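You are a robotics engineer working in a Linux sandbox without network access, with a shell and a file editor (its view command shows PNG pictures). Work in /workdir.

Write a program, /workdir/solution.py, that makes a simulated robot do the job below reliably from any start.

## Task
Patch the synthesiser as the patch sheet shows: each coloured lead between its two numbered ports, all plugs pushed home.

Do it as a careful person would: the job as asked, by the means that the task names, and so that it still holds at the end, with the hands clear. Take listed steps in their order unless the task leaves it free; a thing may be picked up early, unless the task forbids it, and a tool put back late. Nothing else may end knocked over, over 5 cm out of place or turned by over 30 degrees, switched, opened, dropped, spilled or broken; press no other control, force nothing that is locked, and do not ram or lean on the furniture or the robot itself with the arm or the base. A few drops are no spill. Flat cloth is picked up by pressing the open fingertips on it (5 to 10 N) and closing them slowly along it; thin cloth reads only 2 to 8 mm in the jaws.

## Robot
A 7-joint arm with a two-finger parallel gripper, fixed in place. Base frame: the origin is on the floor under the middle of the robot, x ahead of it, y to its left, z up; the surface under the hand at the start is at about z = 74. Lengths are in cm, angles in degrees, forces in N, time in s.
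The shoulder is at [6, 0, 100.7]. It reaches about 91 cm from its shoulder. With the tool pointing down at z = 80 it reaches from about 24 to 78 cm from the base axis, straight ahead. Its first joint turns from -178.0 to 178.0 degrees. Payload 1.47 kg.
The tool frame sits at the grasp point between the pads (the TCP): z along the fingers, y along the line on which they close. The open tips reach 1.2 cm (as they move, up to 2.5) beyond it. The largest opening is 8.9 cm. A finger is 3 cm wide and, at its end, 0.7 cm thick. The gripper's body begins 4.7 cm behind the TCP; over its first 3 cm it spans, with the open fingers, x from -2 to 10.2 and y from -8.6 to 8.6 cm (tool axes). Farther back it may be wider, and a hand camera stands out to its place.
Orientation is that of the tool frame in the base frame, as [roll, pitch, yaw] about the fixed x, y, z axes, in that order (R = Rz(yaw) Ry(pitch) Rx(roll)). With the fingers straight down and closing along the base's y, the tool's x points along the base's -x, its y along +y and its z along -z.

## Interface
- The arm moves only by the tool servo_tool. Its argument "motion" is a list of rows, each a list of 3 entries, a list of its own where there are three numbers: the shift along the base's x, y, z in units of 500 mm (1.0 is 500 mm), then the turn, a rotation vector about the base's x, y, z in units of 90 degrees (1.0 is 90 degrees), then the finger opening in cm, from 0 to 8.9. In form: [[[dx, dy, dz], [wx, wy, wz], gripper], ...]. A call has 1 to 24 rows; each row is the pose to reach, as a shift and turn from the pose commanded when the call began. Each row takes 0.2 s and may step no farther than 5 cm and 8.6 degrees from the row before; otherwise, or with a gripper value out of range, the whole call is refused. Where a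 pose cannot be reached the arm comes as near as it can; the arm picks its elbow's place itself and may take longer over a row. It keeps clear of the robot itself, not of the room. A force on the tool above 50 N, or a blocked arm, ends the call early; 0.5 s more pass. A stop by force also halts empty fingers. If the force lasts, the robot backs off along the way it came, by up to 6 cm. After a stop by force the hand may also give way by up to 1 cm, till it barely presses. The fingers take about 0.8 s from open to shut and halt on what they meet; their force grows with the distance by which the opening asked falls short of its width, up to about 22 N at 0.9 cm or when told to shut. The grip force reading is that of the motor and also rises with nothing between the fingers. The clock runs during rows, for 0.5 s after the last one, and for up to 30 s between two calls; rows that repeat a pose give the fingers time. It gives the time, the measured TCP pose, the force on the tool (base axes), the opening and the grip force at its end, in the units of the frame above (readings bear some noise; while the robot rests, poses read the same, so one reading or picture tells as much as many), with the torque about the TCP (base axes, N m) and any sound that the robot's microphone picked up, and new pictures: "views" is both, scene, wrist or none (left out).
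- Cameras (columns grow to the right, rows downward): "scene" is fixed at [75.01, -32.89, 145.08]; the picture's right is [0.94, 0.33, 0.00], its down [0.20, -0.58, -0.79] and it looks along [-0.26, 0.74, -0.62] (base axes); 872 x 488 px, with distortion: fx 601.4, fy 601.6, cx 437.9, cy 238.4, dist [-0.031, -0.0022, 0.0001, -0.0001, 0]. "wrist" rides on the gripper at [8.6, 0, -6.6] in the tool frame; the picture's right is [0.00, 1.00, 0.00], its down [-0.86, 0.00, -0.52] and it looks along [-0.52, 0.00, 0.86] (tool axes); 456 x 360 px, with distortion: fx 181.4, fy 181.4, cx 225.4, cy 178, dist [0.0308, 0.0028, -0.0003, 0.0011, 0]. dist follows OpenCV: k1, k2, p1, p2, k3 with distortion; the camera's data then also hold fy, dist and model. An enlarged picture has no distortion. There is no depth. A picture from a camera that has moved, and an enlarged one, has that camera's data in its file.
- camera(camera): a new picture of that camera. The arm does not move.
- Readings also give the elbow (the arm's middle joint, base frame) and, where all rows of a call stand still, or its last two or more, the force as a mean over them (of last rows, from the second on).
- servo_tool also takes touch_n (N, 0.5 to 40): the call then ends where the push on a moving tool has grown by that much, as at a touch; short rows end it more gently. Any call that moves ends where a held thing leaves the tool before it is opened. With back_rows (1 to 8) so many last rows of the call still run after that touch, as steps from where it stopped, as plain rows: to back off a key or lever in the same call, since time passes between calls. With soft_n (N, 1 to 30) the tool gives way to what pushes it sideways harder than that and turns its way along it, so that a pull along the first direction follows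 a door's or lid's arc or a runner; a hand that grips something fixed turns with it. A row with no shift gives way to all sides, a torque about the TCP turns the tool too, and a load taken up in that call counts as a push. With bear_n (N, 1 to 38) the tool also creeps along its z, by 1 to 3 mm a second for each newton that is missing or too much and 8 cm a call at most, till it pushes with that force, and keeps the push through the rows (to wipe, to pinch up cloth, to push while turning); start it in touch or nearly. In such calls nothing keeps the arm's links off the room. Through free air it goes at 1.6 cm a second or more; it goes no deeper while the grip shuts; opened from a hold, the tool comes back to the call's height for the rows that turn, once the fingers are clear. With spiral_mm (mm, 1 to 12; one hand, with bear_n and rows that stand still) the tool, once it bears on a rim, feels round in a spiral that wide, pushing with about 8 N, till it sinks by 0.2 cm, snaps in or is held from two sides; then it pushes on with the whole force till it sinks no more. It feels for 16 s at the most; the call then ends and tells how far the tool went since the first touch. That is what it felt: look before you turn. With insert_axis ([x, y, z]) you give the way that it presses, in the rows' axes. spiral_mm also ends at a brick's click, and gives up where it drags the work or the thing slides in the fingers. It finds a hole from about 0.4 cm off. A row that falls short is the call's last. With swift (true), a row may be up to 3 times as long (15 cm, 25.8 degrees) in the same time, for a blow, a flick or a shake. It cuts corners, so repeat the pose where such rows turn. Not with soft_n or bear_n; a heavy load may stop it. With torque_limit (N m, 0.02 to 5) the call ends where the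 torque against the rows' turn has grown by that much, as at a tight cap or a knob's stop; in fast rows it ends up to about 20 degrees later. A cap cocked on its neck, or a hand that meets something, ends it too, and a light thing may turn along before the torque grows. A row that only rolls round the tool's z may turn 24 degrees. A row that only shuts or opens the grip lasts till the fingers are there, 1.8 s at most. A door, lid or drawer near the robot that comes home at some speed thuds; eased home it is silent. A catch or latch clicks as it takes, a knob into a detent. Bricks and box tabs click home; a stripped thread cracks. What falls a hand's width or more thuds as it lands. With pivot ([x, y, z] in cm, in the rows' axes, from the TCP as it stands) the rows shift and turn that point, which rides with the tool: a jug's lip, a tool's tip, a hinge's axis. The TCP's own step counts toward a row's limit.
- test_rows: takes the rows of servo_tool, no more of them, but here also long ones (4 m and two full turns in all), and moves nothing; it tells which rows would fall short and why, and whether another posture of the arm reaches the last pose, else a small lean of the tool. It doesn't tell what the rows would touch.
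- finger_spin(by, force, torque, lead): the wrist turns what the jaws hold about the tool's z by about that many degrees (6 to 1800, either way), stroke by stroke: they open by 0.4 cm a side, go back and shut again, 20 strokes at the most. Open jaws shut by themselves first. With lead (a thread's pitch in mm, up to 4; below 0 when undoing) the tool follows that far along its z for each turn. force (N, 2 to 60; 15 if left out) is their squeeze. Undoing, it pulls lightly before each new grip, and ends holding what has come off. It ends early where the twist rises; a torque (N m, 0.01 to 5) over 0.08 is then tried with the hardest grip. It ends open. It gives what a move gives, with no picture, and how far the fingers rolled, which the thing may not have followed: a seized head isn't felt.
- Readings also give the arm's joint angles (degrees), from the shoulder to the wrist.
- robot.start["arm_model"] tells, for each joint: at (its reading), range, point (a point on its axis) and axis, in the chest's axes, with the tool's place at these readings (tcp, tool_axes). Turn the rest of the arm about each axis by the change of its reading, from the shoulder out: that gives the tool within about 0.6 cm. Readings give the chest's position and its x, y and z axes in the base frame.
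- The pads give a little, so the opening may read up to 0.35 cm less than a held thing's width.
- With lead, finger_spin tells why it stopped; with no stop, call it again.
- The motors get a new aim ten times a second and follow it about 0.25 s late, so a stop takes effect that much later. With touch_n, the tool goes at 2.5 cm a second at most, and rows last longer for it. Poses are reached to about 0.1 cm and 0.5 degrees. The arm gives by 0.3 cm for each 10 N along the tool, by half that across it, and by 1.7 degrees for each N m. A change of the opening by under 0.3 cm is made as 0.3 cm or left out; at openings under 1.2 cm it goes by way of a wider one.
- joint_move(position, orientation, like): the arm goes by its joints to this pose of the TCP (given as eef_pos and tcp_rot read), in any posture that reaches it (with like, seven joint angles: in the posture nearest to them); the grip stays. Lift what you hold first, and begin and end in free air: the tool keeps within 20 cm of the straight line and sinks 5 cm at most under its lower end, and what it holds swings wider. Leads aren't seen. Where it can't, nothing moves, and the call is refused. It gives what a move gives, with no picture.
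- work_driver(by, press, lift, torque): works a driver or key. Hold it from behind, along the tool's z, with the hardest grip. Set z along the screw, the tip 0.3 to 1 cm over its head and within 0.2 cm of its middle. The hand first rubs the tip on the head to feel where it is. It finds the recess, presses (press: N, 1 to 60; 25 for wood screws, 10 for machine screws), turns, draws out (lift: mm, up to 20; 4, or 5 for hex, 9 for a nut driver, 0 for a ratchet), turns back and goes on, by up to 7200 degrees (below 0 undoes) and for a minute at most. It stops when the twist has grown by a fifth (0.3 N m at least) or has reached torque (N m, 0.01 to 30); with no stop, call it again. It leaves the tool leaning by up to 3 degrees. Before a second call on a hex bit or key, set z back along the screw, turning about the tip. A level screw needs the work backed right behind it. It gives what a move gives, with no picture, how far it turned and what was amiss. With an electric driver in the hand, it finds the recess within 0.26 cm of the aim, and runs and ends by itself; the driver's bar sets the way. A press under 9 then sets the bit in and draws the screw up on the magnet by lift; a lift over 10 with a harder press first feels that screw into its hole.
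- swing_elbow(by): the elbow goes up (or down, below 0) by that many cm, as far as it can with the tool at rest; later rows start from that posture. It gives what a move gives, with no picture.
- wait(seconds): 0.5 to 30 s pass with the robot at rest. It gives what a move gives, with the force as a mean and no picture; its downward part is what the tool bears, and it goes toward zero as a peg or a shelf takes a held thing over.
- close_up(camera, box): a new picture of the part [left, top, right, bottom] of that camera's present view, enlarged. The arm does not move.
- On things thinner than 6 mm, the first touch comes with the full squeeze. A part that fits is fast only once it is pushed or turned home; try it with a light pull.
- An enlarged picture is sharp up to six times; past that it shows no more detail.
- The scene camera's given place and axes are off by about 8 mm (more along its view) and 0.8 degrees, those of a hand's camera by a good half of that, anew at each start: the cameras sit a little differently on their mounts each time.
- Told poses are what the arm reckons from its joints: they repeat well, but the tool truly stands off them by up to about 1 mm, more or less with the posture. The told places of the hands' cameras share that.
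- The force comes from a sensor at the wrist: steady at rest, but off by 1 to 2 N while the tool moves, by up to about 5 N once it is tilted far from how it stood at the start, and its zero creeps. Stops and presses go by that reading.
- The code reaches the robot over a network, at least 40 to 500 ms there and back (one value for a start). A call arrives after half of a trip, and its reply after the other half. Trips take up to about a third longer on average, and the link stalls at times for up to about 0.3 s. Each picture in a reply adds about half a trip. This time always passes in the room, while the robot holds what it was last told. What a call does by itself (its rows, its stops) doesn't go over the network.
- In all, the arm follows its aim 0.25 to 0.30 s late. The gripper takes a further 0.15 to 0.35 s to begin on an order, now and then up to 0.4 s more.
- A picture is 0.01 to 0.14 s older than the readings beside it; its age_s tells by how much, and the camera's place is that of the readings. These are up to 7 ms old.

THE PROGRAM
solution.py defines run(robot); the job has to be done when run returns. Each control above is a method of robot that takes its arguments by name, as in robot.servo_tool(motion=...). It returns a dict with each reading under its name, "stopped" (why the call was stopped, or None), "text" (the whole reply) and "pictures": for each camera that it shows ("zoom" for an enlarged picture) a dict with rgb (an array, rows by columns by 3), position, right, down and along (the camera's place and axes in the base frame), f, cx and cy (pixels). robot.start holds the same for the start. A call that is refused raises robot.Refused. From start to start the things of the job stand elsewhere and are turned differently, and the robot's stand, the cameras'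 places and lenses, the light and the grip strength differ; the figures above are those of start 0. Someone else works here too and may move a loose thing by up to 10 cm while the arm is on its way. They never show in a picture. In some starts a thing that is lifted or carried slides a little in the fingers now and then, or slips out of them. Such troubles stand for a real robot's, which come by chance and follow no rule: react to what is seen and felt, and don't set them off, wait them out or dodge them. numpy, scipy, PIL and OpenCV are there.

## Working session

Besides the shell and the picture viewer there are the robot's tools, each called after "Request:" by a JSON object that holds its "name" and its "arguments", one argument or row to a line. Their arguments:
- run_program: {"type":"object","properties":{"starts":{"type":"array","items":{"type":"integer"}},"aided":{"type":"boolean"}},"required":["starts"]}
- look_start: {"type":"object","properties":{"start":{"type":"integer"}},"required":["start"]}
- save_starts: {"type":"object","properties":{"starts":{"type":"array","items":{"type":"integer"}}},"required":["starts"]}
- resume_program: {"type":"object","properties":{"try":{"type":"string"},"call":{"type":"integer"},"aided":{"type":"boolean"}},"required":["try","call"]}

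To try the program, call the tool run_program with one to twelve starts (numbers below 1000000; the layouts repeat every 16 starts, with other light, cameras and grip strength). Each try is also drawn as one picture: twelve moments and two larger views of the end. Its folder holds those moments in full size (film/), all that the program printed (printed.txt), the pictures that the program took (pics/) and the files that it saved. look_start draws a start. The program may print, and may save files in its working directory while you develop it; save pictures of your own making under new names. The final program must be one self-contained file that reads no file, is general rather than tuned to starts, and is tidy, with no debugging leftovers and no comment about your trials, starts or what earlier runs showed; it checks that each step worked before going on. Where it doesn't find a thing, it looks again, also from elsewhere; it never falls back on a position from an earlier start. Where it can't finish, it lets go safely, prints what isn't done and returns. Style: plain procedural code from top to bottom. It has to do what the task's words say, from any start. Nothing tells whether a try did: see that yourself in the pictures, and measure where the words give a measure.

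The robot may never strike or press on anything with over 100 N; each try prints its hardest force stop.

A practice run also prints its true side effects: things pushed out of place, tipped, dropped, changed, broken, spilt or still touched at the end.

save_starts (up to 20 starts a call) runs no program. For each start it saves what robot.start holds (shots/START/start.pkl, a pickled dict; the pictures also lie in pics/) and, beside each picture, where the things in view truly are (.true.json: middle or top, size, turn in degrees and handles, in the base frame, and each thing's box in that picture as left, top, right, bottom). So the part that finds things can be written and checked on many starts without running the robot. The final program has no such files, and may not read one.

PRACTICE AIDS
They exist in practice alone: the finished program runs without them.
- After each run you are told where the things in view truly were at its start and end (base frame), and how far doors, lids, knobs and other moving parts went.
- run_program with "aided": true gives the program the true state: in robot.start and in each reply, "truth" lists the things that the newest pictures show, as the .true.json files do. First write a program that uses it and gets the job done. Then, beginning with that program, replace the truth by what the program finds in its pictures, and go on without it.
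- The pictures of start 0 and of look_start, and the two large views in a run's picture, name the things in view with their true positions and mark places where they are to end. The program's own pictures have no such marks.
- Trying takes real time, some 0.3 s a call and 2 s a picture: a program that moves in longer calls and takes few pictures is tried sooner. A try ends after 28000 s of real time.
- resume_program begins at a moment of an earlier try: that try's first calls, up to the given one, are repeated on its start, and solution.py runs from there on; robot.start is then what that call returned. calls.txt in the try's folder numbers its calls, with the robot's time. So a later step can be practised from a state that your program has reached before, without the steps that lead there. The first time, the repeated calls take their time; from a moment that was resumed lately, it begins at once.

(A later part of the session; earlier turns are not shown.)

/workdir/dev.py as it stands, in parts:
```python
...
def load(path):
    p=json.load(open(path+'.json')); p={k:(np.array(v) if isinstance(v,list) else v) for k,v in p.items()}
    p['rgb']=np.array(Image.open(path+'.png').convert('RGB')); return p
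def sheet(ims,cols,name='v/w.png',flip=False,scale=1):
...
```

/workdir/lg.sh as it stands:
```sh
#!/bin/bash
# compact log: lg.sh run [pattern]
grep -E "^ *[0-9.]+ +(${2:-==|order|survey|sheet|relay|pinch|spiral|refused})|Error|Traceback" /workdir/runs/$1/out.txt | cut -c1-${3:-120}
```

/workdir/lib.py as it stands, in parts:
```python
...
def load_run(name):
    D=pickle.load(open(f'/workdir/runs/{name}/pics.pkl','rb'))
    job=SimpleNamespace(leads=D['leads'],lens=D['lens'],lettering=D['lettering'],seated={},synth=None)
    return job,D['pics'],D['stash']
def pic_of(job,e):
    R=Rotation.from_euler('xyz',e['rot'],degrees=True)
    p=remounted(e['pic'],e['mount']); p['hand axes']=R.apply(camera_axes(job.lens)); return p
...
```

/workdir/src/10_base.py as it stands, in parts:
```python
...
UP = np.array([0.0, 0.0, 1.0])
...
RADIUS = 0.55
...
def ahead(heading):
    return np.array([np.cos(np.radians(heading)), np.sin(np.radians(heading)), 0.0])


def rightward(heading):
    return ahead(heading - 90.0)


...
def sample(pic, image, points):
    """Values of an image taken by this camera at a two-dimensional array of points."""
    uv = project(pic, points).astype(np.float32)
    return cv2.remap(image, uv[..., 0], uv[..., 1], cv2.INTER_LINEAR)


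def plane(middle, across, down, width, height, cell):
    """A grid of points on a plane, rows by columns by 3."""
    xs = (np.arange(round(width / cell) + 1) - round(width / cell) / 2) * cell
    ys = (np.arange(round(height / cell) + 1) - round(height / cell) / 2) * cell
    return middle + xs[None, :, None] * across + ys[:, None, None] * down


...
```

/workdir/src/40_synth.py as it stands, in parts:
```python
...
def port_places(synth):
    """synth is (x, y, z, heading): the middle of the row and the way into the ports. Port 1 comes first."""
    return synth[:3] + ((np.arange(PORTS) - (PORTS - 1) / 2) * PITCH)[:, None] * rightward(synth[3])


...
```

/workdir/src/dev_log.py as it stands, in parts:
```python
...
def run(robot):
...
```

```bash
cd /workdir; cp -r src /workdir/src_010; for s in 0 3 8 10; do echo "## $s"; ./lg.sh 010_start$s "==|order|relay|pinch|spiral|refused|seated|reach" 130; done
```

```text
## 0
  30.9 order [white pink blue orange purple] {'blue': 2, 'orange': 2, 'purple': 2, 'pink': 2, 'white': 2}
 100.5 seated 11 True 0.04
 101.8 == white 11 None
 167.5 seated 10 True 0.04
 168.9 == white 10 None
 171.4 order [pink blue orange purple] {'blue': 2, 'orange': 1, 'purple': 2, 'pink': 2}
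 242.2 seated 9 True 0.02
 244.3 == pink 9 None
 314.4 seated 7 True -0.00
 315.8 == pink 7 None
 318.2 order [blue orange purple] {'blue': 2, 'orange': 1, 'purple': 2}
 395.1 seated 2 True -0.02
 397.1 == blue 2 None
 471.9 seated 5 True -0.00
 473.2 == blue 5 None
 475.6 order [orange purple] {'orange': 2, 'purple': 2}
 549.9 seated 8 True -0.00
 551.1 == orange 8 None
 630.2 seated 4 True 0.04
 631.5 == orange 4 None
 634.1 order [purple] {'purple': 2}
 695.6 spiral -0.28 [-6.67, -0.5, 0.6]
 713.7 seated 12 True 0.02
 715.0 == purple 12 None
 789.6 seated 6 True 0.02
 791.0 == purple 6 None
## 3
  27.9 order [blue pink white purple orange] {'blue': 2, 'orange': 2, 'purple': 2, 'pink': 2, 'white': 2}
  98.8 seated 5 True -0.00
  99.8 == blue 5 None
 158.3 == blue 2 snagged
 183.7 reach would fall short: row 1, 2, 3, 4 (row 1: the arm would meet the robot's body; short by 0.8 cm and 8.0 degrees; anothe
 183.7 pinch 4 [27.92, 46.73, 75.3] shift [-3.25, -1.72, 0.0]
 205.4 == blue 2 drawn clear
 215.0 reach would fall short: row 2, 3, 4, 5 (row 2: the arm would meet the robot's body; short by 5.8 cm and 0.0 degrees; anothe
 215.0 reach would fall short: row 1, 2, 3, 4 (row 1: the arm would meet the robot's body; short by 1.2 cm and 7.0 degrees; anothe
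 215.0 reach would fall short: row 1, 2, 3, 4, 5 (row 1: the arm would meet the robot's body; short by 2.0 cm and 11.0 degrees; an
 215.0 reach would fall short: row 1, 2, 3, 4 (row 1: the arm would meet the robot's body; short by 2.0 cm and 11.0 degrees; anoth
 273.6 seated 2 True 0.66
 274.9 == blue 2 None
 277.5 order [pink white purple orange] {'orange': 2, 'purple': 2, 'pink': 2, 'white': 2}
 347.2 seated 9 True -0.04
 348.3 == pink 9 None
 416.8 seated 7 True -0.00
 417.9 == pink 7 None
 420.1 order [white purple orange] {'orange': 2, 'purple': 2, 'white': 2}
 492.6 seated 10 True 0.56
 493.8 == white 10 None
 526.4 == white 11 no clean grip
 551.0 pinch 4 [38.4, 46.66, 75.0] shift [-2.44, -2.77, 0.0]
 572.4 == white 11 drawn clear
 642.3 seated 11 True 0.10
 643.3 == white 11 None
 645.8 order [purple orange] {'orange': 2, 'purple': 2}
 710.3 spiral -0.28 [-7.57, 0.33, 1.19]
 725.0 seated 12 True 0.04
 726.2 == purple 12 None
 759.8 == purple 6 no clean grip
 784.7 pinch 4 [17.12, 45.98, 75.05] shift [3.41, -1.44, 0.0]
 807.5 == purple 6 drawn clear
 879.1 seated 6 True 0.14
 880.2 == purple 6 None
 882.4 order [orange] {'orange': 2}
 954.7 seated 8 True -0.00
 955.8 == orange 8 None
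 965.7 reach would fall short: row 4, 5 (row 4: the arm would meet the robot's body; short by 9.9 cm and 21.0 degrees; another pos
 965.7 reach would fall short: row 4, 5 (row 4: the arm would meet the robot's body; short by 15.5 cm and 32.0 degrees; another po
 965.7 reach would fall short: row 4, 5 (row 4: the arm would meet the robot's body; short by 21.1 cm and 43.0 degrees; another po
 965.7 reach would fall short: row 4, 5 (row 4: the arm would meet the robot's body; short by 24.8 cm and 52.0 degrees; another po
1037.1 seated 4 True -0.04
1038.1 == orange 4 None
## 8
  31.0 order [blue pink orange white purple] {'blue': 2, 'orange': 2, 'purple': 2, 'pink': 2, 'white': 2}
 105.9 seated 2 True 0.02
 107.1 == blue 2 None
 180.4 seated 5 True 0.02
 181.7 == blue 5 None
 184.1 order [pink orange white purple] {'orange': 2, 'purple': 2, 'pink': 2, 'white': 2}
 238.3 spiral -0.54 [-5.53, -0.39, 1.48]
 259.2 seated 9 True -0.00
 260.4 == pink 9 None
 315.1 spiral -0.53 [-5.78, -0.16, 1.49]
 336.0 seated 7 True 0.02
 337.3 == pink 7 None
 339.6 order [orange white purple] {'orange': 2, 'purple': 2, 'white': 2}
 413.0 seated 8 True -0.00
 414.2 == orange 8 None
 497.3 seated 4 True -0.04
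 498.5 == orange 4 None
 501.0 order [white purple] {'purple': 2, 'white': 2}
 553.1 spiral -0.58 [-5.5, -0.66, 1.6]
 576.7 seated 11 True 0.08
 577.9 == white 11 None
 631.3 spiral -0.52 [-5.46, -0.2, 1.75]
 650.9 seated 10 True 0.48
 652.2 == white 10 None
 654.7 order [purple] {'purple': 2}
 689.0 == purple 12 no clean grip
 691.3 order [purple] {'purple': 2}
 714.4 pinch 4 [37.6, -11.53, 74.78] shift [-3.69, -0.01, 0.0]
 736.2 == purple 12 drawn clear
 738.5 order [purple] {'purple': 2}
 816.3 seated 12 True 0.04
 817.5 == purple 12 None
 892.1 seated 6 True 0.08
 893.5 == purple 6 None
## 10
  31.7 order [pink blue orange white purple] {'blue': 2, 'orange': 2, 'purple': 2, 'pink': 2, 'white': 2}
  99.5 spiral -0.18 [-7.34, 0.31, 0.93]
 118.8 seated 9 True 0.26
 120.4 == pink 9 None
 203.0 seated 7 True 0.02
 204.8 == pink 7 None
 207.5 order [blue orange white purple] {'blue': 2, 'orange': 2, 'purple': 2, 'white': 2}
 220.7 reach would fall short: row 4, 5 (row 4: the arm is stretched; short by 1.4 cm and 1.0 degrees; no clear posture reaches th
 220.7 reach would fall short: row 5 (row 5: the arm is stretched; short by 4.0 cm and 3.0 degrees; no clear posture reaches the l
 284.9 spiral -0.48 [-6.64, -1.04, -0.03]
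 306.4 seated 2 True 0.10
 308.6 == blue 2 None
 370.0 spiral -0.67 [-5.23, 0.7, 1.67]
 395.1 seated 5 True 0.02
 396.9 == blue 5 None
 399.6 order [orange white purple] {'orange': 2, 'purple': 2, 'white': 2}
 492.1 seated 4 True -0.00
 493.7 == orange 4 None
 578.4 seated 8 True 0.06
 580.0 == orange 8 None
 582.7 order [white purple] {'purple': 2, 'white': 2}
 647.9 spiral -0.37 [-7.45, -0.72, 1.1]
 674.8 seated 11 True 0.58
 676.4 == white 11 None
 719.7 == white 10 no clean grip
 748.9 pinch 4 [52.94, 19.99, 74.9] shift [-3.69, -0.2, 0.0]
 773.0 == white 10 drawn clear
 832.6 spiral -0.60 [-5.7, 0.83, 2.11]
 856.4 seated 10 True 0.52
 858.0 == white 10 None
 860.8 order [purple] {'purple': 2}
 947.3 seated 6 True 0.56
 949.1 == purple 6 None
 951.7 reach would fall short: row 1 (row 1: the arm is stretched; short by 8.7 cm and 14.0 degrees; no clear posture reaches the 
 951.7 reach would fall short: row 1 (row 1: the arm is stretched; short by 5.7 cm and 10.0 degrees; no clear posture reaches the 
 951.7 reach would fall short: row 1 (row 1: the arm is stretched; short by 2.5 cm and 5.0 degrees; no clear posture reaches the l
 957.1 reach would fall short: row 1 (row 1: the arm is stretched; short by 6.3 cm and 0.0 degrees; no clear posture reaches the l
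 957.1 reach would fall short: row 1 (row 1: the arm is stretched; short by 1.7 cm and 0.0 degrees; no clear posture reaches the l
 960.5 reach would fall short: row 1, 2, 3 (row 1: the arm is stretched; short by 4.3 cm and 9.0 degrees; another posture of the a
 960.5 reach would fall short: row 1, 2, 3 (row 1: the arm is stretched; short by 2.0 cm and 4.0 degrees; another posture of the a
1012.6 spiral -0.59 [-5.62, 0.59, 1.73]
1037.8 seated 12 True 0.02
1039.5 == purple 12 None
```

View /workdir/runs/010_start3/film.png

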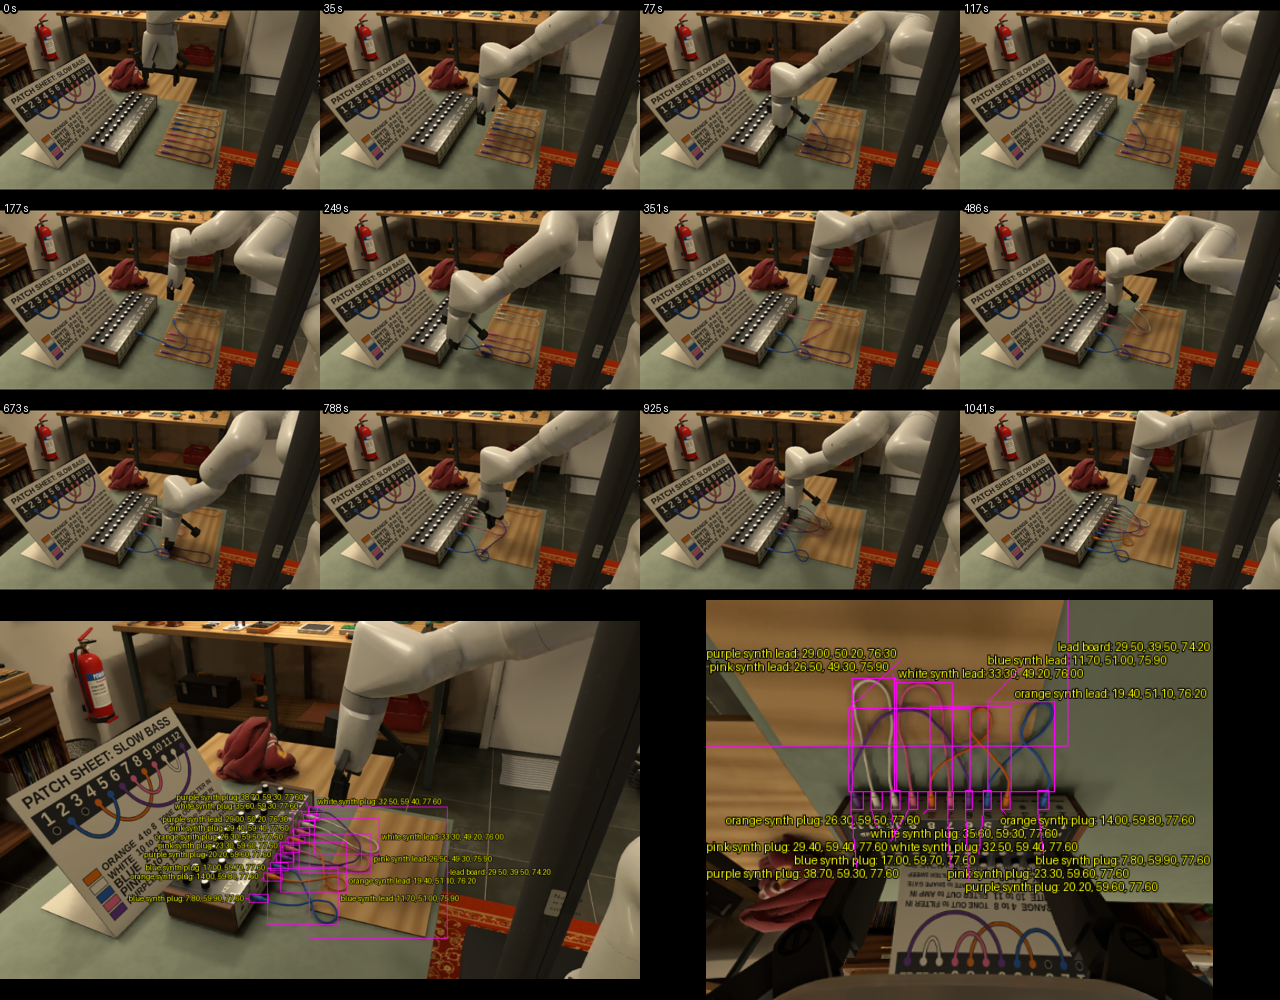

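```bash
cd /workdir && P="close|way|depth|width|grip|nose|haul|==|stash"; for s in 3 8 10; do echo "## $s"; grep -E "^ *[0-9.]+ +($P)" runs/010_start$s/out.txt | grep -B9 -E "no clean|snagged" | cut -c1-210; done; python3 ins.py 010_start0 010_start3 010_start8 010_start10
```

```text
## 3
 109.2 close blue 2 [[1.29 1.00 0.90] [0.95 0.89 1.00] [0.80 0.57 0.63] [0.68 0.49 0.45] [0.62 0.68 0.95]] | t 11.3 s 11.1 z 75.01 h -47 p 1 err [-0.02, -0.0, -0.01, -0.09, 90.0]
 109.2    stash 1 grasp [19 20 21]
 109.2 way 0.00 0.00
 129.1 depth 0.44 entry [0.0, 0.0, 0.0]
 131.1 width 1.08
 131.1 grip 1.08 77.12 [-1.88, 0.0, 2.25] 3.00
 131.1 nose [-1.88, 0.0, 2.25] 0.02 0.89 -0.09
 134.3 haul True 0.51
 143.0 haul False 0.45
 158.3 == blue 2 snagged
--
 459.7 haul True 0.71
 461.6 haul True 0.33
 462.7 nose [-1.93, 0.0, 2.12] -0.02 1.77 -0.09
 493.8 == white 10 None
 503.9 close white 11 [[1.17 0.89 0.81] [0.87 0.81 0.88] [0.69 0.45 0.46] [0.67 0.46 0.48] [0.65 0]] | t 20.5 s 9.4 z 75.10 h -39 p 1 err [-0.06, -0.0, 0.19, 0.96, 90.0]
 503.9    stash 8 grasp [59 60 61]
 503.9 way 0.38 0.32
 523.6 depth -0.18 entry [-0.19, 0.16, -0.0]
 523.6 grip 2.08 77.85 [-1.88, 0.0, 2.87] 3.00
 526.4 == white 11 no clean grip
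--
 690.1 haul True 0.52
 692.0 haul True 0.57
 693.1 nose [-1.93, 0.0, 2.21] 0.06 0.84 -0.09
 726.2 == purple 12 None
 736.4 close purple 6 [[1.09 0.99 0.85] [0.86 0.84 0.99] [0.79 0.46 0.47] [0.64 0.47 0.49]] | t -10.1 s 12.8 z 75.07 h 69 p -1 err [-0.04, -0.05, 0.09, -0.51, 90.0]
 736.4    stash 13 grasp [84 85 86]
 736.4 way 1.96 0.56
 757.0 depth -0.48 entry [2.23, 0.2, 0.0]
 757.0 grip 2.08 78.16 [-1.83, 0.0, 3.19] 3.96
 759.8 == purple 6 no clean grip
## 8
 623.7 nose [-1.89, 0.0, 2.13] -0.06 2.22 0.00
 652.2 == white 10 None
 663.4 close purple 12 [[1.28 1.00 0.91] [1.23 0.99 0.91] [1.00 0.91 0.99] [0.83 0.91 0.98] [0.80 0.99 0.91] [0.77 0]] | t -13.8 s 6.4 z 74.87 h -11 p 0 err [-0.11, 0.01, -0.13, 0.28, 90.0] | t -10.2 s 7.2 z 74
 663.4    stash 8 grasp [68 69 70]
 663.4 way 2.59 0.00
 683.2 depth 0.42 entry [-1.25, 0.5, -0.0]
 685.2 width 1.08
 685.2 grip 1.08 77.07 [-1.88, 0.0, 2.29] 3.00
 685.2 nose [-1.88, 0.0, 2.29] 0.58 1.12 -0.09
 689.0 == purple 12 no clean grip
## 10
 632.0 nose [-1.95, 0.0, 2.24] -0.04 1.47 0.09
 676.4 == white 11 None
 689.6 close white 10 [[1.19 0.90 0.85] [0.78 0.86 0.89] [0.71 0.91 0.85] [0.69 0.59 0.49] [0.66 0.45 0.34] [0.62 0.43 0.46]] | t 4.5 s 8.5 z 74.96 h 36 p 0 err [-0.03, -0.01, 0.05, 0.01, 90.0]
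 689.6    stash 7 grasp [61 62 63]
 689.6 way 3.76 0.07
 713.2 depth 0.40 entry [-1.0, -0.0, 0.0]
 715.5 width 1.09
 715.5 grip 1.09 77.12 [-1.95, 0.0, 2.27] 3.00
 715.5 nose [-1.95, 0.0, 2.27] -0.46 0.59 0.03
 719.7 == white 10 no clean grip
start0 74.7 white 11 None tilt 3.35 peak 8 side 2 snap 0.05 end 0.17 n 12  | -0.02 0.27 foot 0.06 1.62
start0 141.8 white 10 None tilt 3.00 peak 13 side 3 snap -0.13 end -0.06 n 11  | -0.02 0.35 foot 0.06 1.49
start0 215.6 pink 9 None tilt 3.00 peak 13 side 2 snap 0.1 end 0.12 n 12  | -0.06 0.24 foot 0.08 1.47
start0 288.0 pink 7 None tilt 3.00 peak 13 side 2 snap -0.12 end 0.02 n 11  | -0.04 0.34 foot 0.04 1.43
start0 367.6 blue 2 None tilt 3.00 peak 11 side 2 snap 0.06 end 0.11 n 12  | -0.04 0.30 foot 0.02 1.43
start0 446.6 blue 5 None tilt 3.00 peak 12 side 2 snap 0.17 end 0.21 n 12  | -0.12 0.30 foot 0.12 1.85
start0 521.5 orange 8 None tilt 3.00 peak 21 side 3 snap 0.04 end 0.16 n 13  | -0.10 0.45 foot 0.10 1.50
start0 604.0 orange 4 None tilt 3.00 peak 15 side 2 snap -0.01 end 0.05 n 11  | -0.06 0.29 foot 0.10 1.69
start0 684.2 purple 12 None tilt 3.00 peak 11 side 3 snap 0.14 end 0.22 n 10 spiral r-0.12 u-0.31 f0.94 | -0.12 0.30 foot 0.14 1.60
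start0 762.8 purple 6 None tilt 3.00 peak 13 side 2 snap 0.08 end 0.24 n 12  | -0.08 0.32 foot 0.10 1.56
start3 73.0 blue 5 None tilt 3.00 peak 14 side 2 snap 0.09 end 0.12 n 12  | -0.02 0.26 foot 0.02 1.80
start3 252.0 blue 2 None tilt 9.80 peak 9 side 3 snap -0.02 end 0.12 n 10  | 0.64 0.35 foot 0.02 2.03
start3 321.9 pink 9 None tilt 3.00 peak 9 side 2 snap -0.01 end 0.02 n 12  | 0.02 0.30 foot -0.06 1.98
start3 393.5 pink 7 None tilt 3.00 peak 9 side 2 snap -0.23 end -0.08 n 10  | 0.02 0.30 foot -0.02 1.49
start3 462.7 white 10 None tilt 3.20 peak 15 side 3 snap -0.12 end 0.03 n 15  | 0.56 0.38 foot 0.00 1.66
start3 616.8 white 11 None tilt 4.41 peak 9 side 2 snap -0.05 end 0.08 n 12  | 0.14 0.28 foot -0.04 1.45
start3 693.1 purple 12 None tilt 3.00 peak 10 side 3 snap -0.19 end -0.04 n 8 spiral r0.06 u0.07 f0.60 | 0.14 0.34 foot -0.10 1.57
start3 852.1 purple 6 None tilt 4.26 peak 16 side 3 snap 0.02 end 0.11 n 13  | 0.06 0.33 foot 0.08 1.59
start3 927.6 orange 8 None tilt 3.00 peak 17 side 2 snap -0.04 end -0.02 n 13  | 0.02 0.34 foot -0.02 1.83
start3 1008.7 orange 4 None tilt 3.00 peak 17 side 3 snap 0.12 end 0.12 n 14  | -0.02 0.25 foot -0.02 1.97
start8 79.5 blue 2 None tilt 3.00 peak 10 side 2 snap 0.0 end 0.11 n 12  | -0.06 0.33 foot 0.08 1.66
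start8 152.7 blue 5 None tilt 3.00 peak 12 side 2 snap 0.12 end 0.13 n 13  | -0.06 0.27 foot 0.08 1.62
start8 230.7 pink 9 None tilt 3.00 peak 13 side 2 snap -0.1 end -0.03 n 11 spiral r0.07 u0.18 f0.83 | 0.02 0.36 foot -0.02 1.75
start8 307.5 pink 7 None tilt 3.00 peak 14 side 4 snap -0.15 end 0.0 n 11 spiral r-0.05 u0.15 f0.80 | -0.02 0.37 foot 0.04 1.77
start8 386.1 orange 8 None tilt 3.00 peak 11 side 2 snap -0.11 end -0.03 n 12  | -0.00 0.35 foot 0.00 1.58
start8 466.6 orange 4 None tilt 3.00 peak 19 side 2 snap 0.03 end 0.03 n 15  | -0.08 0.30 foot 0.04 1.66
start8 545.7 white 11 None tilt 3.13 peak 15 side 3 snap -0.12 end 0.01 n 13 spiral r0.01 u0.15 f0.76 | 0.10 0.38 foot -0.02 1.81
start8 623.7 white 10 None tilt 3.00 peak 9 side 3 snap -0.07 end -0.07 n 10 spiral r-0.02 u0.15 f0.90 | 0.48 0.43 foot 0.00 1.78
start8 788.1 purple 12 None tilt 3.00 peak 11 side 2 snap -0.14 end 0.01 n 13  | 0.06 0.45 foot -0.02 1.92
start8 864.1 purple 6 None tilt 3.26 peak 9 side 3 snap 0.13 end 0.24 n 13  | 0.04 0.35 foot 0.04 1.92
start10 84.7 pink 9 None tilt 3.00 peak 12 side 3 snap None end -0.18 n 8 spiral r-0.08 u-0.10 f0.61 | 0.24 0.20 foot 0.02 1.93
start10 167.8 pink 7 None tilt 3.00 peak 11 side 3 snap -0.2 end -0.05 n 15  | 0.04 0.25 foot -0.02 2.09
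start10 262.2 blue 2 None tilt 13.00 peak 13 side 2 snap -0.03 end 0.01 n 9 spiral r0.06 u-0.31 f0.48 | 0.14 0.40 foot -0.04 1.87
start10 361.7 blue 5 None tilt 3.00 peak 13 side 3 snap -0.11 end -0.1 n 12 spiral r0.04 u0.17 f0.80 | 0.04 0.22 foot -0.02 1.96
start10 455.4 orange 4 None tilt 3.00 peak 10 side 3 snap -0.0 end -0.0 n 16  | -0.00 0.21 foot 0.00 1.90
start10 546.6 orange 8 None tilt 6.97 peak 11 side 2 snap -0.11 end 0.0 n 13  | 0.06 0.33 foot 0.00 1.90
start10 632.0 white 11 None tilt 3.00 peak 15 side 3 snap 0.03 end 0.05 n 13 spiral r0.05 u0.09 f0.77 | 0.58 0.36 foot 0.00 2.13
start10 824.1 white 10 None tilt 3.00 peak 12 side 3 snap -0.16 end -0.08 n 11 spiral r-0.02 u0.19 f0.88 | 0.58 0.18 foot -0.06 2.13
start10 912.7 purple 6 None tilt 3.38 peak 13 side 2 snap -0.07 end -0.02 n 15  | 0.56 0.21 foot 0.00 2.12
start10 1003.8 purple 12 None tilt 13.00 peak 14 side 3 snap -0.06 end -0.0 n 12 spiral r-0.01 u0.07 f0.85 | 0.06 0.26 foot -0.04 2.35
```

```bash
cd /workdir && awk '$1>=133 && $1<=160' runs/010_start3/out.txt | cut -c1-330; echo; grep -E "^ *[0-9.]+ +reach" runs/010_start3/out.txt | cut -c1-400 | sed -n '1p;2p;6p'; sed -n 1,3p runs/010_start3/calls.txt | cut -c1-300
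```

```text
 134.3    . #92 [31.27, 47.91, 82.33] [179.9, 4.2, -138.2] [0.0, -0.2, 0.2] 1.08 j7 173.40
 134.3 haul True 0.51
 143.0    . #93 [13.12, 54.58, 82.32] [-179.8, 3.5, -101.9] [-0.1, 0.1, 0.6] 1.08 j7 165.90 stops so far: 1 stopped in row 7: the arm was blocked (arm near the robot's body); the commanded pose is now the measured one
 143.0 haul False 0.45
 151.6    . #94 [31.28, 47.95, 82.43] [-179.9, 4.0, -138.1] [0.1, 0.1, 0.5] 1.08 j7 174.60 stops so far: 1
 155.1    . #95 [31.33, 48.0, 77.13] [179.6, 4.2, -138.2] [0.5, -0.1, 1.2] 1.08 j7 170.80 stops so far: 1
 157.0    . #96 [31.3, 47.99, 77.11] [179.7, 4.2, -138.2] [-0.1, 0.1, 0.5] 2.08 j7 170.80 stops so far: 1
 158.3    . #97 [31.19, 47.97, 86.44] [179.6, 4.3, -138.2] [0.1, -0.1, 0.7] 2.08 j7 174.80 stops so far: 1
 158.3 == blue 2 snagged

 183.7 reach would fall short: row 1, 2, 3, 4 (row 1: the arm would meet the robot's body; short by 0.8 cm and 8.0 degrees; another posture of the arm reaches the last pose)
 215.0 reach would fall short: row 2, 3, 4, 5 (row 2: the arm would meet the robot's body; short by 5.8 cm and 0.0 degrees; another posture of the arm reaches the last pose)
 965.7 reach would fall short: row 4, 5 (row 4: the arm would meet the robot's body; short by 9.9 cm and 21.0 degrees; another posture of the arm reaches the last pose)
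1 5.5 s joint_move
2 7.2 s servo_tool
3 7.3 s camera
```

```bash
cd /workdir && cat > t23.py <<'E'
from lib import *
ims=[]
for name,clocks in (('010_start8',[685.2]),('010_start10',[715.5,674.8,856.4,947.3]),('010_start3',[273.6,492.6,347.2])):
    job,P,S=load_run(name)
    for c in clocks:
        e=[e for e in P if abs(e['clock']-c)<0.11][-1]
        ims.append(e['pic']['rgb'][::-1,::-1].copy()); print(name,c,e['by'])
dev.sheet(ims,4,scale=0.8)
E
python3 t23.py; cat dev.py | sed -n 1,60p | grep -n "def sheet" -A12
```

```text
010_start8 685.2 held_view
010_start10 715.5 held_view
010_start10 674.8 seat_gap
010_start10 856.4 seat_gap
010_start10 947.3 seat_gap
010_start3 273.6 seat_gap
010_start3 492.6 seat_gap
010_start3 347.2 seat_gap
30:def sheet(ims,cols,name='v/w.png',flip=False,scale=1):
31-    ims=[np.ascontiguousarray(i[::-1,::-1] if flip else i) for i in ims]
32-    ims=[cv2.cvtColor(i,cv2.COLOR_GRAY2RGB) if i.ndim==2 else i for i in ims]
33-    h=max(i.shape[0] for i in ims); w=max(i.shape[1] for i in ims)
34-    rows=-(-len(ims)//cols); out=np.zeros((rows*h,cols*w,3),np.uint8)
35-    for k,i in enumerate(ims): out[k//cols*h:k//cols*h+i.shape[0],k%cols*w:k%cols*w+i.shape[1]]=i
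36-    if scale!=1: out=cv2.resize(out,None,fx=scale,fy=scale,interpolation=cv2.INTER_AREA if scale<1 else cv2.INTER_CUBIC)
37-    Image.fromarray(out).save(name)
```

View /workdir/v/w.png

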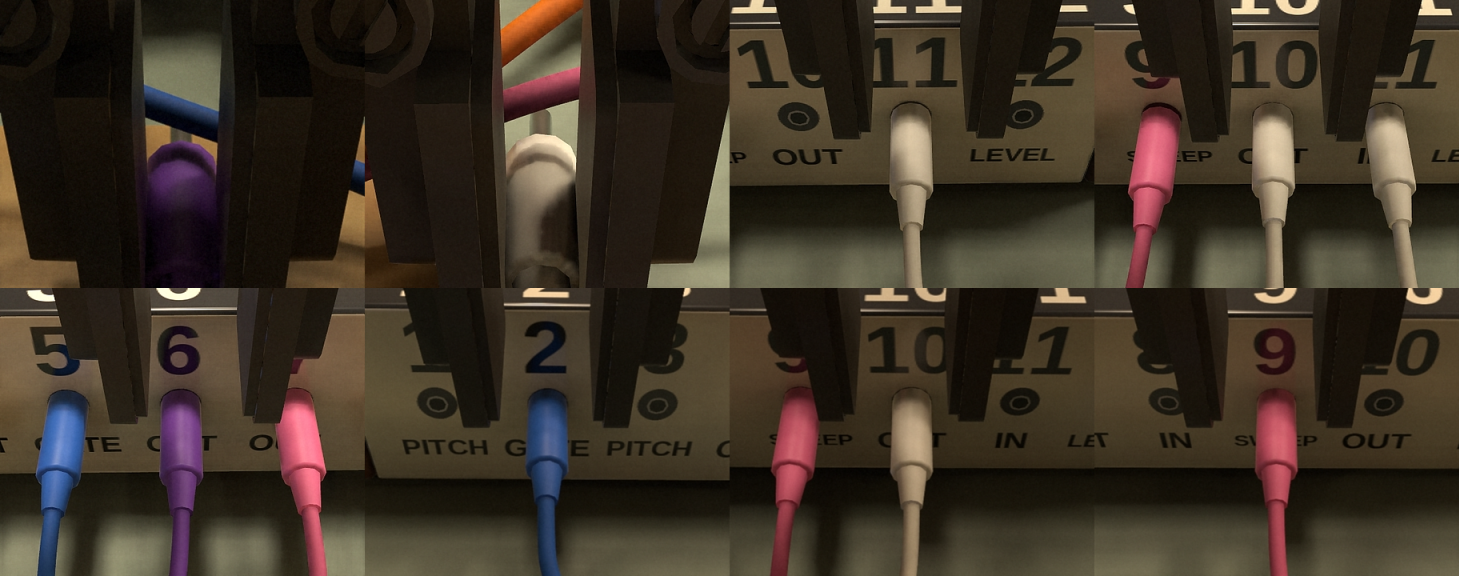

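```bash
cd /workdir && awk '$1>=84 && $1<=121' runs/010_start10/out.txt | cut -c1-400; grep -h -o "j7 [-0-9.]* .*" runs/010_start*/out.txt | sed -E 's/j7 [-0-9.]* //; s/stops so far: [0-9]+ ?//; s/[-0-9.]+/N/g' | sort | uniq -c | sort -rn | cut -c1-330
```

```text
  84.7    . #49 [59.62, 15.07, 79.84] [179.9, 3.0, 143.6] [0.1, 0.0, 0.0] 1.09 j7 -132.20
  84.7    pic 16 held_view
  84.7 nose [-1.94, 0.0, 2.35] 0.06 0.79 0.09
  84.7 refit [0.03, 0.04, -0.03]
  86.8    . #51 [59.97, 14.88, 79.93] [179.9, 3.0, 143.6] [0.0, 0.1, -0.2] 1.09 j7 -132.50
  89.8    . #52 [60.73, 14.37, 79.89] [-180.0, 2.8, 143.6] [1.0, -0.3, -0.7] 1.09 j7 -133.30 stopped in row 10: the force on the tool changed by as much as was asked; the commanded pose now lies on the row's line, as far along as the tool got
  99.5    . #53 [61.48, 13.92, 79.8] [-178.2, 1.6, 143.2] [-0.1, -0.6, 0.0] 1.09 j7 -133.00 the tool went since the first touch: [0.54, -0.29, -0.1] heard: snap stopped in row 3: it sank and bears again, or is held from two sides; the commanded pose is now the measured one
  99.5 spiral -0.18 [-7.34, 0.31, 0.93]
  99.5 push -0.18 [-7.34, 0.31, 0.93]
 101.1    . #54 [61.43, 13.9, 79.77] [-179.1, 2.1, 143.7] [-2.6, 0.7, 0.1] 1.09 j7 -133.70
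 101.1 push -0.19 [-2.34, 1.03, 0.31]
 102.6    . #55 [61.41, 13.89, 79.76] [-179.6, 2.4, 143.8] [-4.2, 1.0, 0.7] 1.09 j7 -133.80
 102.6 push -0.19 [-3.98, 1.61, 0.97]
 104.1    . #56 [61.4, 13.88, 79.76] [-179.7, 2.5, 143.9] [-5.7, 2.0, 1.4] 1.09 j7 -133.90
 104.1 push -0.19 [-5.86, 1.8, 1.65]
 105.6    . #57 [61.4, 13.88, 79.75] [180.0, 2.7, 143.6] [-5.9, 3.3, 0.0] 1.09 j7 -133.70
 105.6 push -0.18 [-6.61, 0.79, 0.27]
 107.1    . #58 [61.4, 13.88, 79.75] [-180.0, 2.7, 143.7] [-7.8, 4.3, 0.8] 1.09 j7 -133.70
 107.1 push -0.18 [-8.71, 1.15, 1.14]
 108.6    . #59 [61.39, 13.87, 79.74] [-179.8, 2.9, 144.0] [-9.1, 5.3, 1.3] 1.09 j7 -133.70
 108.6 push -0.18 [-10.46, 1.32, 1.67]
 110.2    . #60 [61.39, 13.88, 79.74] [-179.7, 2.9, 144.0] [-11.4, 5.5, 2.3] 1.09 j7 -133.70
 110.2 push -0.18 [-12.19, 2.31, 2.55]
 111.7    . #61 [61.38, 13.86, 79.74] [-179.9, 2.9, 144.1] [-5.8, 5.6, -1.3] 1.09 j7 -133.90
 113.3    . #62 [61.38, 13.85, 79.74] [179.8, 2.9, 144.0] [-1.9, 4.6, -2.7] 1.09 j7 -134.10
 114.8    . #63 [61.38, 13.86, 79.74] [179.9, 2.9, 144.0] [-2.4, 3.7, -2.4] 1.09 j7 -133.90
 117.1    . #64 [61.38, 13.85, 79.75] [179.8, 2.8, 144.0] [0.0, -0.1, -0.2] 1.88 j7 -134.00
 118.8    . #65 [61.0, 13.93, 83.39] [-179.9, 3.5, 143.5] [0.1, 0.0, -0.1] 1.88 j7 -131.80
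 118.8    pic 17 seat_gap
 118.8 seat 9 0.24 0.20 foot 0.02 1.93
 118.8 seated 9 True 0.26
 120.4    . #67 [60.97, 13.95, 86.48] [-179.9, 3.7, 143.5] [0.1, 0.0, -0.4] 1.88 j7 -130.90
 120.4 == pink 9 None
    367 
     59 stopped in row N: the force on the tool changed by as much as was asked; the commanded pose now lies on the row's line, as far along as the tool got
     30 heard: snap
     10 the tool went since the first touch: [N, N, N] stopped in row N: it sank and bears again, or is held from two sides; the commanded pose is now the measured one
      9 heard: snap 
      1 the tool went since the first touch: [N, N, N] heard: snap stopped in row N: it sank and bears again, or is held from two sides; the commanded pose is now the measured one
      1 stopped in row N: the arm was blocked (arm near the robot's body); the commanded pose is now the measured one
      1 out of reach, approached as far as the arm can: row N (row N: the arm is stretched; short by N cm and N degrees) the tool went since the first touch: [N, N, N]
```

```bash
cd /workdir; cat > depth.py <<'E'
"""true depth of seated plugs against the row's median line: depth.py run..."""
from lib import *
for name in sys.argv[1:]:
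    job,P,S=load_run(name)
    e=[e for e in P if e['truth'] and e['by']=='overview'][-1]
    T=[t for t in e['truth'] if 'plug' in t['name'] and t['centre'][2]>77]
    Sy=e['synth']; C=np.array([t['centre'] for t in T])-Sy[:3]
    r,d=C@rightward(Sy[3]),C@ahead(Sy[3])
    o=np.argsort(r); r,d=r[o],d[o]
    c=least_squares(lambda v:v[0]+v[1]*r-d,[-1,0],loss='cauchy',f_scale=0.02).x
    print(name,'%.2f'%c[0],' '.join('%d:%.2f'%(round(a/3.1+6.5),c[0]+c[1]*a-b) for a,b in zip(r,d)))
E
python3 depth.py 010_start0 010_start3 010_start8 010_start10 008_start0 008_start3 008_start8 008_start10; grep -E "^ *[0-9.]+ +(push|spiral|==)|snap" runs/010_start10/out.txt | sed -E 's/ +\. #.*snap.*/ SNAP/' | awk '/push/{gsub(/[\[,]/,"",$4); printf "%s/%.0f ",$3,-$4; next} /SNAP/{printf "SNAP ";next} /spiral/{printf "SP ";next} {print $3,$4,$5}'
```

```text
010_start0 -0.94 2:-0.01 4:0.04 5:-0.01 6:0.01 7:0.03 8:-0.02 9:0.01 10:0.10 11:-0.02 12:0.00
010_start3 -1.10 2:0.00 4:-0.03 5:0.00 6:0.04 7:-0.03 8:0.01 9:0.04 10:-0.03 11:0.01 12:-0.06
010_start8 -0.92 2:0.08 4:0.09 5:-0.01 6:0.00 7:-0.00 8:-0.01 9:0.01 10:0.00 11:-0.01 12:0.01
010_start10 -1.08 2:0.00 4:0.02 5:-0.01 6:-0.04 7:0.01 8:-0.02 9:0.09 10:-0.00 11:0.03 12:-0.00
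008_start0 -1.06 2:-0.00 5:0.03 7:-0.03 9:-0.01 10:0.00 11:0.01
008_start3 -1.11 6:0.01 7:-0.03 9:0.00 12:-0.00
008_start8 -1.21 4:0.00 7:-0.03 8:-0.11 9:0.03 11:0.08 12:-0.01
008_start10 -1.18 2:0.01 4:-0.01 11:0.24
SNAP SP -0.18/7 -0.19/2 -0.19/4 -0.19/6 -0.18/7 -0.18/9 -0.18/10 -0.18/12 pink 9 None
-0.99/1 -0.99/2 -0.98/5 -0.72/3 -0.67/4 -0.63/5 -0.63/6 -0.59/7 -0.52/8 -0.48/10 -0.46/10 -0.43/11 SNAP -0.20/9 -0.05/10 -0.05/12 pink 7 None
SP -0.48/7 -0.46/8 -0.46/9 -0.43/11 -0.43/11 -0.28/13 -0.23/13 SNAP -0.03/13 0.01/13 blue 2 None
SP -0.67/5 -0.66/2 -0.67/5 -0.66/6 -0.65/7 -0.63/8 -0.61/10 -0.55/11 -0.52/11 -0.51/13 SNAP -0.11/10 -0.10/11 blue 5 None
-0.97/1 -0.97/2 -0.96/4 -0.82/3 -0.76/3 -0.62/5 -0.62/5 -0.58/6 -0.53/7 -0.48/9 -0.46/9 -0.42/10 -0.27/9 -0.18/9 SNAP -0.00/11 -0.00/12 orange 4 None
-0.95/4 -0.82/4 -0.67/4 -0.63/5 -0.57/6 -0.56/7 -0.50/8 -0.47/9 -0.43/11 -0.32/11 -0.22/11 SNAP -0.11/11 0.00/13 orange 8 None
SP -0.37/7 -0.37/2 -0.37/5 -0.37/7 -0.37/8 -0.36/10 -0.36/11 -0.36/14 -0.34/15 -0.14/13 -0.14/14 SNAP 0.03/14 0.05/17 white 11 None
white 10 no
white 10 drawn
SP -0.60/6 -0.60/3 -0.60/4 -0.60/6 -0.58/9 -0.56/9 -0.53/10 -0.49/12 SNAP -0.16/9 -0.08/10 -0.08/11 white 10 None
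-0.99/4 -0.80/4 -0.69/4 -0.61/6 -0.58/7 -0.55/8 -0.54/9 -0.51/10 -0.47/11 -0.44/12 -0.43/13 -0.29/13 -0.20/13 SNAP -0.07/13 -0.02/13 purple 6 None
SP -0.59/6 -0.59/2 -0.59/4 -0.59/5 -0.59/7 -0.55/10 -0.54/11 -0.48/12 -0.44/14 -0.43/14 SNAP -0.06/12 -0.00/12 purple 12 None
```

```bash
cd /workdir && grep -c "refit None" runs/010_start*/out.txt; grep -h -E "^ *[0-9.]+ +nose" runs/010_start*/out.txt | awk '{print $6}' | sort -n | tr '\n' ' '; echo; grep -h -E "^ *[0-9.]+ +refit" runs/010_start*/out.txt | awk '{printf "%s%s%s ",$3,$4,$5}'; echo; cat > t24.py <<'E'
from lib import *
import re
ims=[]
for name in ('010_start0','010_start3','010_start8','010_start10','008_start10','008_start8'):
    job,P,S=load_run(name)
    L=open(f'runs/{name}/out.txt').read()
    for m in re.finditer(r'pic (\d+) seat_gap\n *[0-9.]+ seat (\d+) (\S+)',L):
        e=P[int(m[1])]; pic=pic_of(job,e); Sy=e['synth']; place=port_places(Sy)[int(m[2])-1]
        g=plane(place-1.3*ahead(Sy[3])+0.4*UP,rightward(Sy[3]),-ahead(Sy[3]),2.0,5.2,0.025)
        im=sample(pic,pic['rgb'],g); im=np.uint8(np.clip(im*(200/np.percentile(im,97)),0,255))
        cv2.putText(im,m[3],(2,200),0,0.45,(0,255,0),1); ims.append(im)
dev.sheet(ims,17)
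E
python3 t24.py
```

```text
runs/010_start0/out.txt:0
runs/010_start10/out.txt:0
runs/010_start3/out.txt:0
runs/010_start8/out.txt:0
-0.46 -0.16 -0.14 -0.10 -0.08 -0.08 -0.08 -0.08 -0.06 -0.06 -0.06 -0.06 -0.04 -0.04 -0.04 -0.04 -0.04 -0.04 -0.04 -0.04 -0.04 -0.04 -0.02 0.00 0.00 0.02 0.02 0.02 0.02 0.04 0.04 0.04 0.04 0.04 0.04 0.04 0.06 0.06 0.06 0.06 0.06 0.06 0.06 0.06 0.06 0.06 0.06 0.06 0.08 0.08 0.08 0.08 0.10 0.10 0.10 0.10 0.10 0.10 0.10 0.12 0.12 0.12 0.12 0.12 0.14 0.14 0.14 0.16 0.16 0.16 0.16 0.16 0.16 0.18 0.18 0.18 0.18 0.20 0.20 0.22 0.22 0.24 0.58 
[-0.02,0.02,0.17] [0.0,0.0,0.15] [-0.02,0.02,0.12] [0.02,-0.02,0.12] [0.04,-0.04,0.12] [0.0,0.0,0.22] [0.02,-0.02,0.2] [0.02,-0.02,0.2] [0.02,-0.02,0.22] [0.04,-0.04,0.15] [0.03,0.04,-0.03] [0.03,0.04,-0.05] [0.03,0.04,-0.03] [0.03,0.04,-0.03] [0.04,0.06,0.0] [0.04,0.06,-0.03] [0.01,0.02,-0.03] [0.04,0.06,-0.05] [0.03,0.04,-0.05] [0.04,0.06,-0.03] [0.0,0.0,0.08] [0.02,-0.0,0.1] [0.02,-0.0,0.08] [0.0,0.0,0.08] [0.0,0.0,0.08] [-0.02,0.0,0.08] [-0.02,0.0,-0.03] [0.0,0.0,0.1] [0.02,-0.0,0.08] [-0.02,0.0,0.08] [-0.0,0.02,0.1] [0.0,-0.02,0.15] [-0.0,0.02,0.08] [0.0,0.0,0.12] [-0.01,0.05,0.08] [-0.01,0.05,0.1] [0.0,0.0,0.08] [0.0,0.0,0.08] [-0.01,0.02,0.05] [-0.01,0.05,0.1] 
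```

View /workdir/v/w.png

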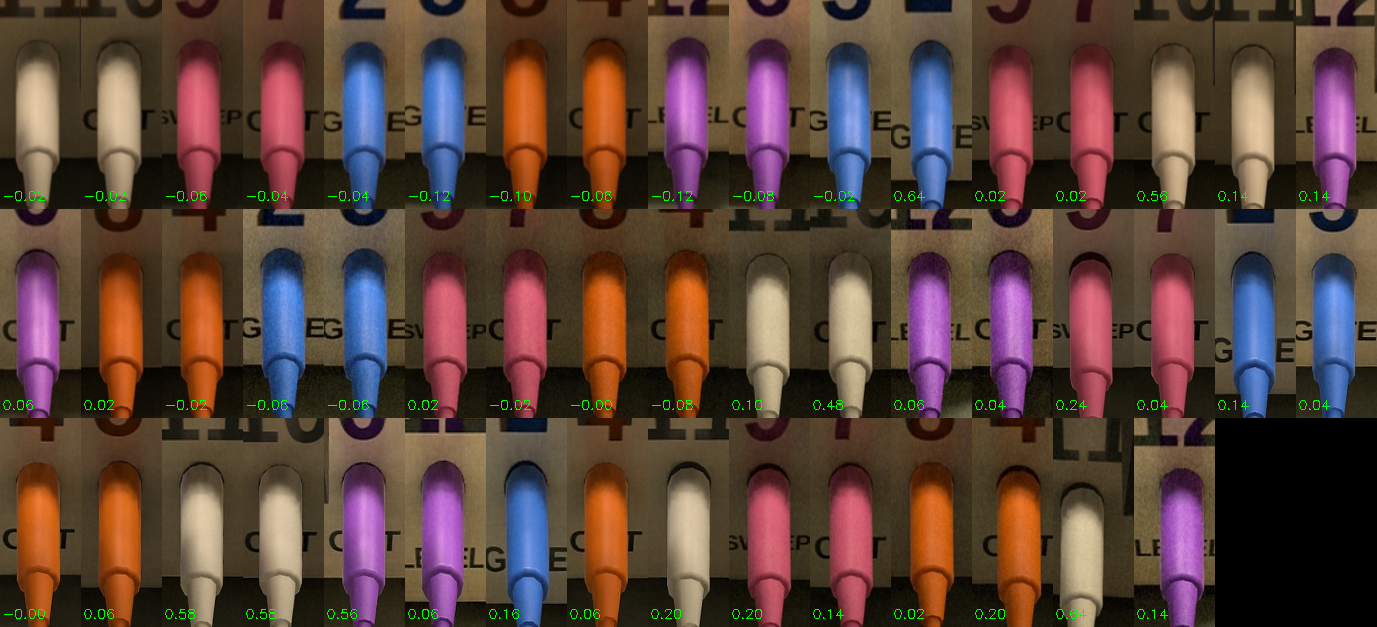

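```bash
cd /workdir && ls runs/010_start3/film | head -20; python3 - <<'E'
import pickle
s=pickle.load(open('/workdir/shots/0/start.pkl','rb'))
print(s['arm_model']); print(s['text'])
E
cat > t25.py <<'E'
from lib import *
import re
ims=[]
for name in ('010_start0','010_start3','010_start8','010_start10','008_start10','008_start8'):
    job,P,S=load_run(name)
    L=open(f'runs/{name}/out.txt').read(); out=[]
    for m in re.finditer(r'pic (\d+) seat_gap\n *[0-9.]+ seat (\d+) (\S+)',L):
        e=P[int(m[1])]; pic=pic_of(job,e); Sy=e['synth']; place=port_places(Sy)[int(m[2])-1]
        fw,right=ahead(Sy[3]),rightward(Sy[3])
        light=cv2.GaussianBlur(pic['rgb'].max(2).astype(np.float32),(0,0),0.7)
        top=place+RADIUS*UP
        strip=sample(pic,light,plane(top-0.3*fw,right,-fw,0.4,1.1,0.02)).mean(1)
        face=np.median(sample(pic,light,plane(place+0.55*UP,right,-UP,1.5,0.3,0.05))[:,np.r_[:5,-5:0]])
        gap=0.02*np.clip((0.7-strip/face)/0.3,0,1).sum()
        out.append('%s:%.2f(%.2f)'%(m[2],gap,strip.min()/face))
    print(name,*out)
E
python3 t25.py
```

```text
00_0s.png
01_35s.png
02_77s.png
03_117s.png
04_177s.png
05_249s.png
06_351s.png
07_486s.png
08_673s.png
09_788s.png
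10_925s.png
11_1041s.png
{'at': [72.59, -2.25, 1.13, 96.5, 0.02, 85.71, -106.36], 'range': [[-175.0, 175.0], [-116.0, 118.0], [-175.0, 175.0], [-3.0, 181.0], [-175.0, 175.0], [-95.0, 178.0], [-175.0, 175.0]], 'point': [[6.0, 0.0, 0.0], [6.0, 0.0, 0.0], [5.66, -1.1, 29.28], [7.13, 3.94, 29.48], [16.86, 37.28, 34.67], [16.86, 37.28, 34.67], [18.99, 44.58, 24.97]], 'axis': [[0.0, 0.0, 1.0], [-0.9542, 0.2991, 0.0], [-0.0117, -0.0374, 0.9992], [-0.9599, 0.2802, -0.0008], [0.2795, 0.9573, -0.0743], [-0.9599, 0.2803, -0.0004], [0.0006, 0.0004, -1.0]], 'slides': [False, False, False, False, False, False, False], 'tcp': [19.0, 44.59, 9.99], 'tool_axes': [[-1.0, -0.0016, -0.0006], [-0.0016, 1.0, 0.0004], [0.0006, 0.0004, -1.0]]}
clock: 0.0
eef_pos: [18.98, 44.61, 110.67]
tcp_rot: [180.0, 0.0, -179.9]
force: [0.0, 0.0, 0.0]
torque: [0.0, 0.0, 0.0]
grip_width: 8.88
grasp_force: 0.0
joint angles: [72.6, -2.2, 1.1, 96.5, 0.0, 85.7, -106.4]
elbow: [7.09, 3.89, 130.19]
chest position: [0.0, 0.0, 100.7]
chest axes: [[1.0, 0.0, 0.0], [0.0, 1.0, 0.0], [0.0, 0.0, 1.0]]
010_start0 11:0.00(0.80) 10:0.01(0.63) 9:0.00(0.95) 7:0.00(0.81) 2:0.25(0.45) 5:0.32(0.43) 8:0.00(0.88) 4:0.01(0.64) 12:0.27(0.49) 6:0.29(0.48)
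010_start3 5:0.27(0.44) 2:0.27(0.38) 9:0.00(0.86) 7:0.00(0.98) 10:0.00(0.74) 11:0.01(0.62) 12:0.30(0.46) 6:0.20(0.41) 8:0.00(0.92) 4:0.00(0.89)
010_start8 2:0.23(0.50) 5:0.23(0.48) 9:0.00(0.84) 7:0.00(0.85) 8:0.00(0.92) 4:0.00(0.76) 11:0.00(0.67) 10:0.00(0.87) 12:0.42(0.40) 6:0.28(0.40)
010_start10 9:0.18(0.25) 7:0.00(0.80) 2:0.26(0.40) 5:0.31(0.45) 4:0.00(0.87) 8:0.00(0.66) 11:0.08(0.37) 10:0.00(0.72) 6:0.31(0.37) 12:0.38(0.42)
008_start10 2:0.30(0.18) 4:0.00(0.82) 11:0.16(0.23)
008_start8 9:0.13(0.27) 7:0.07(0.44) 8:0.00(0.78) 4:0.15(0.30) 11:0.10(0.51) 12:0.42(0.38)
```

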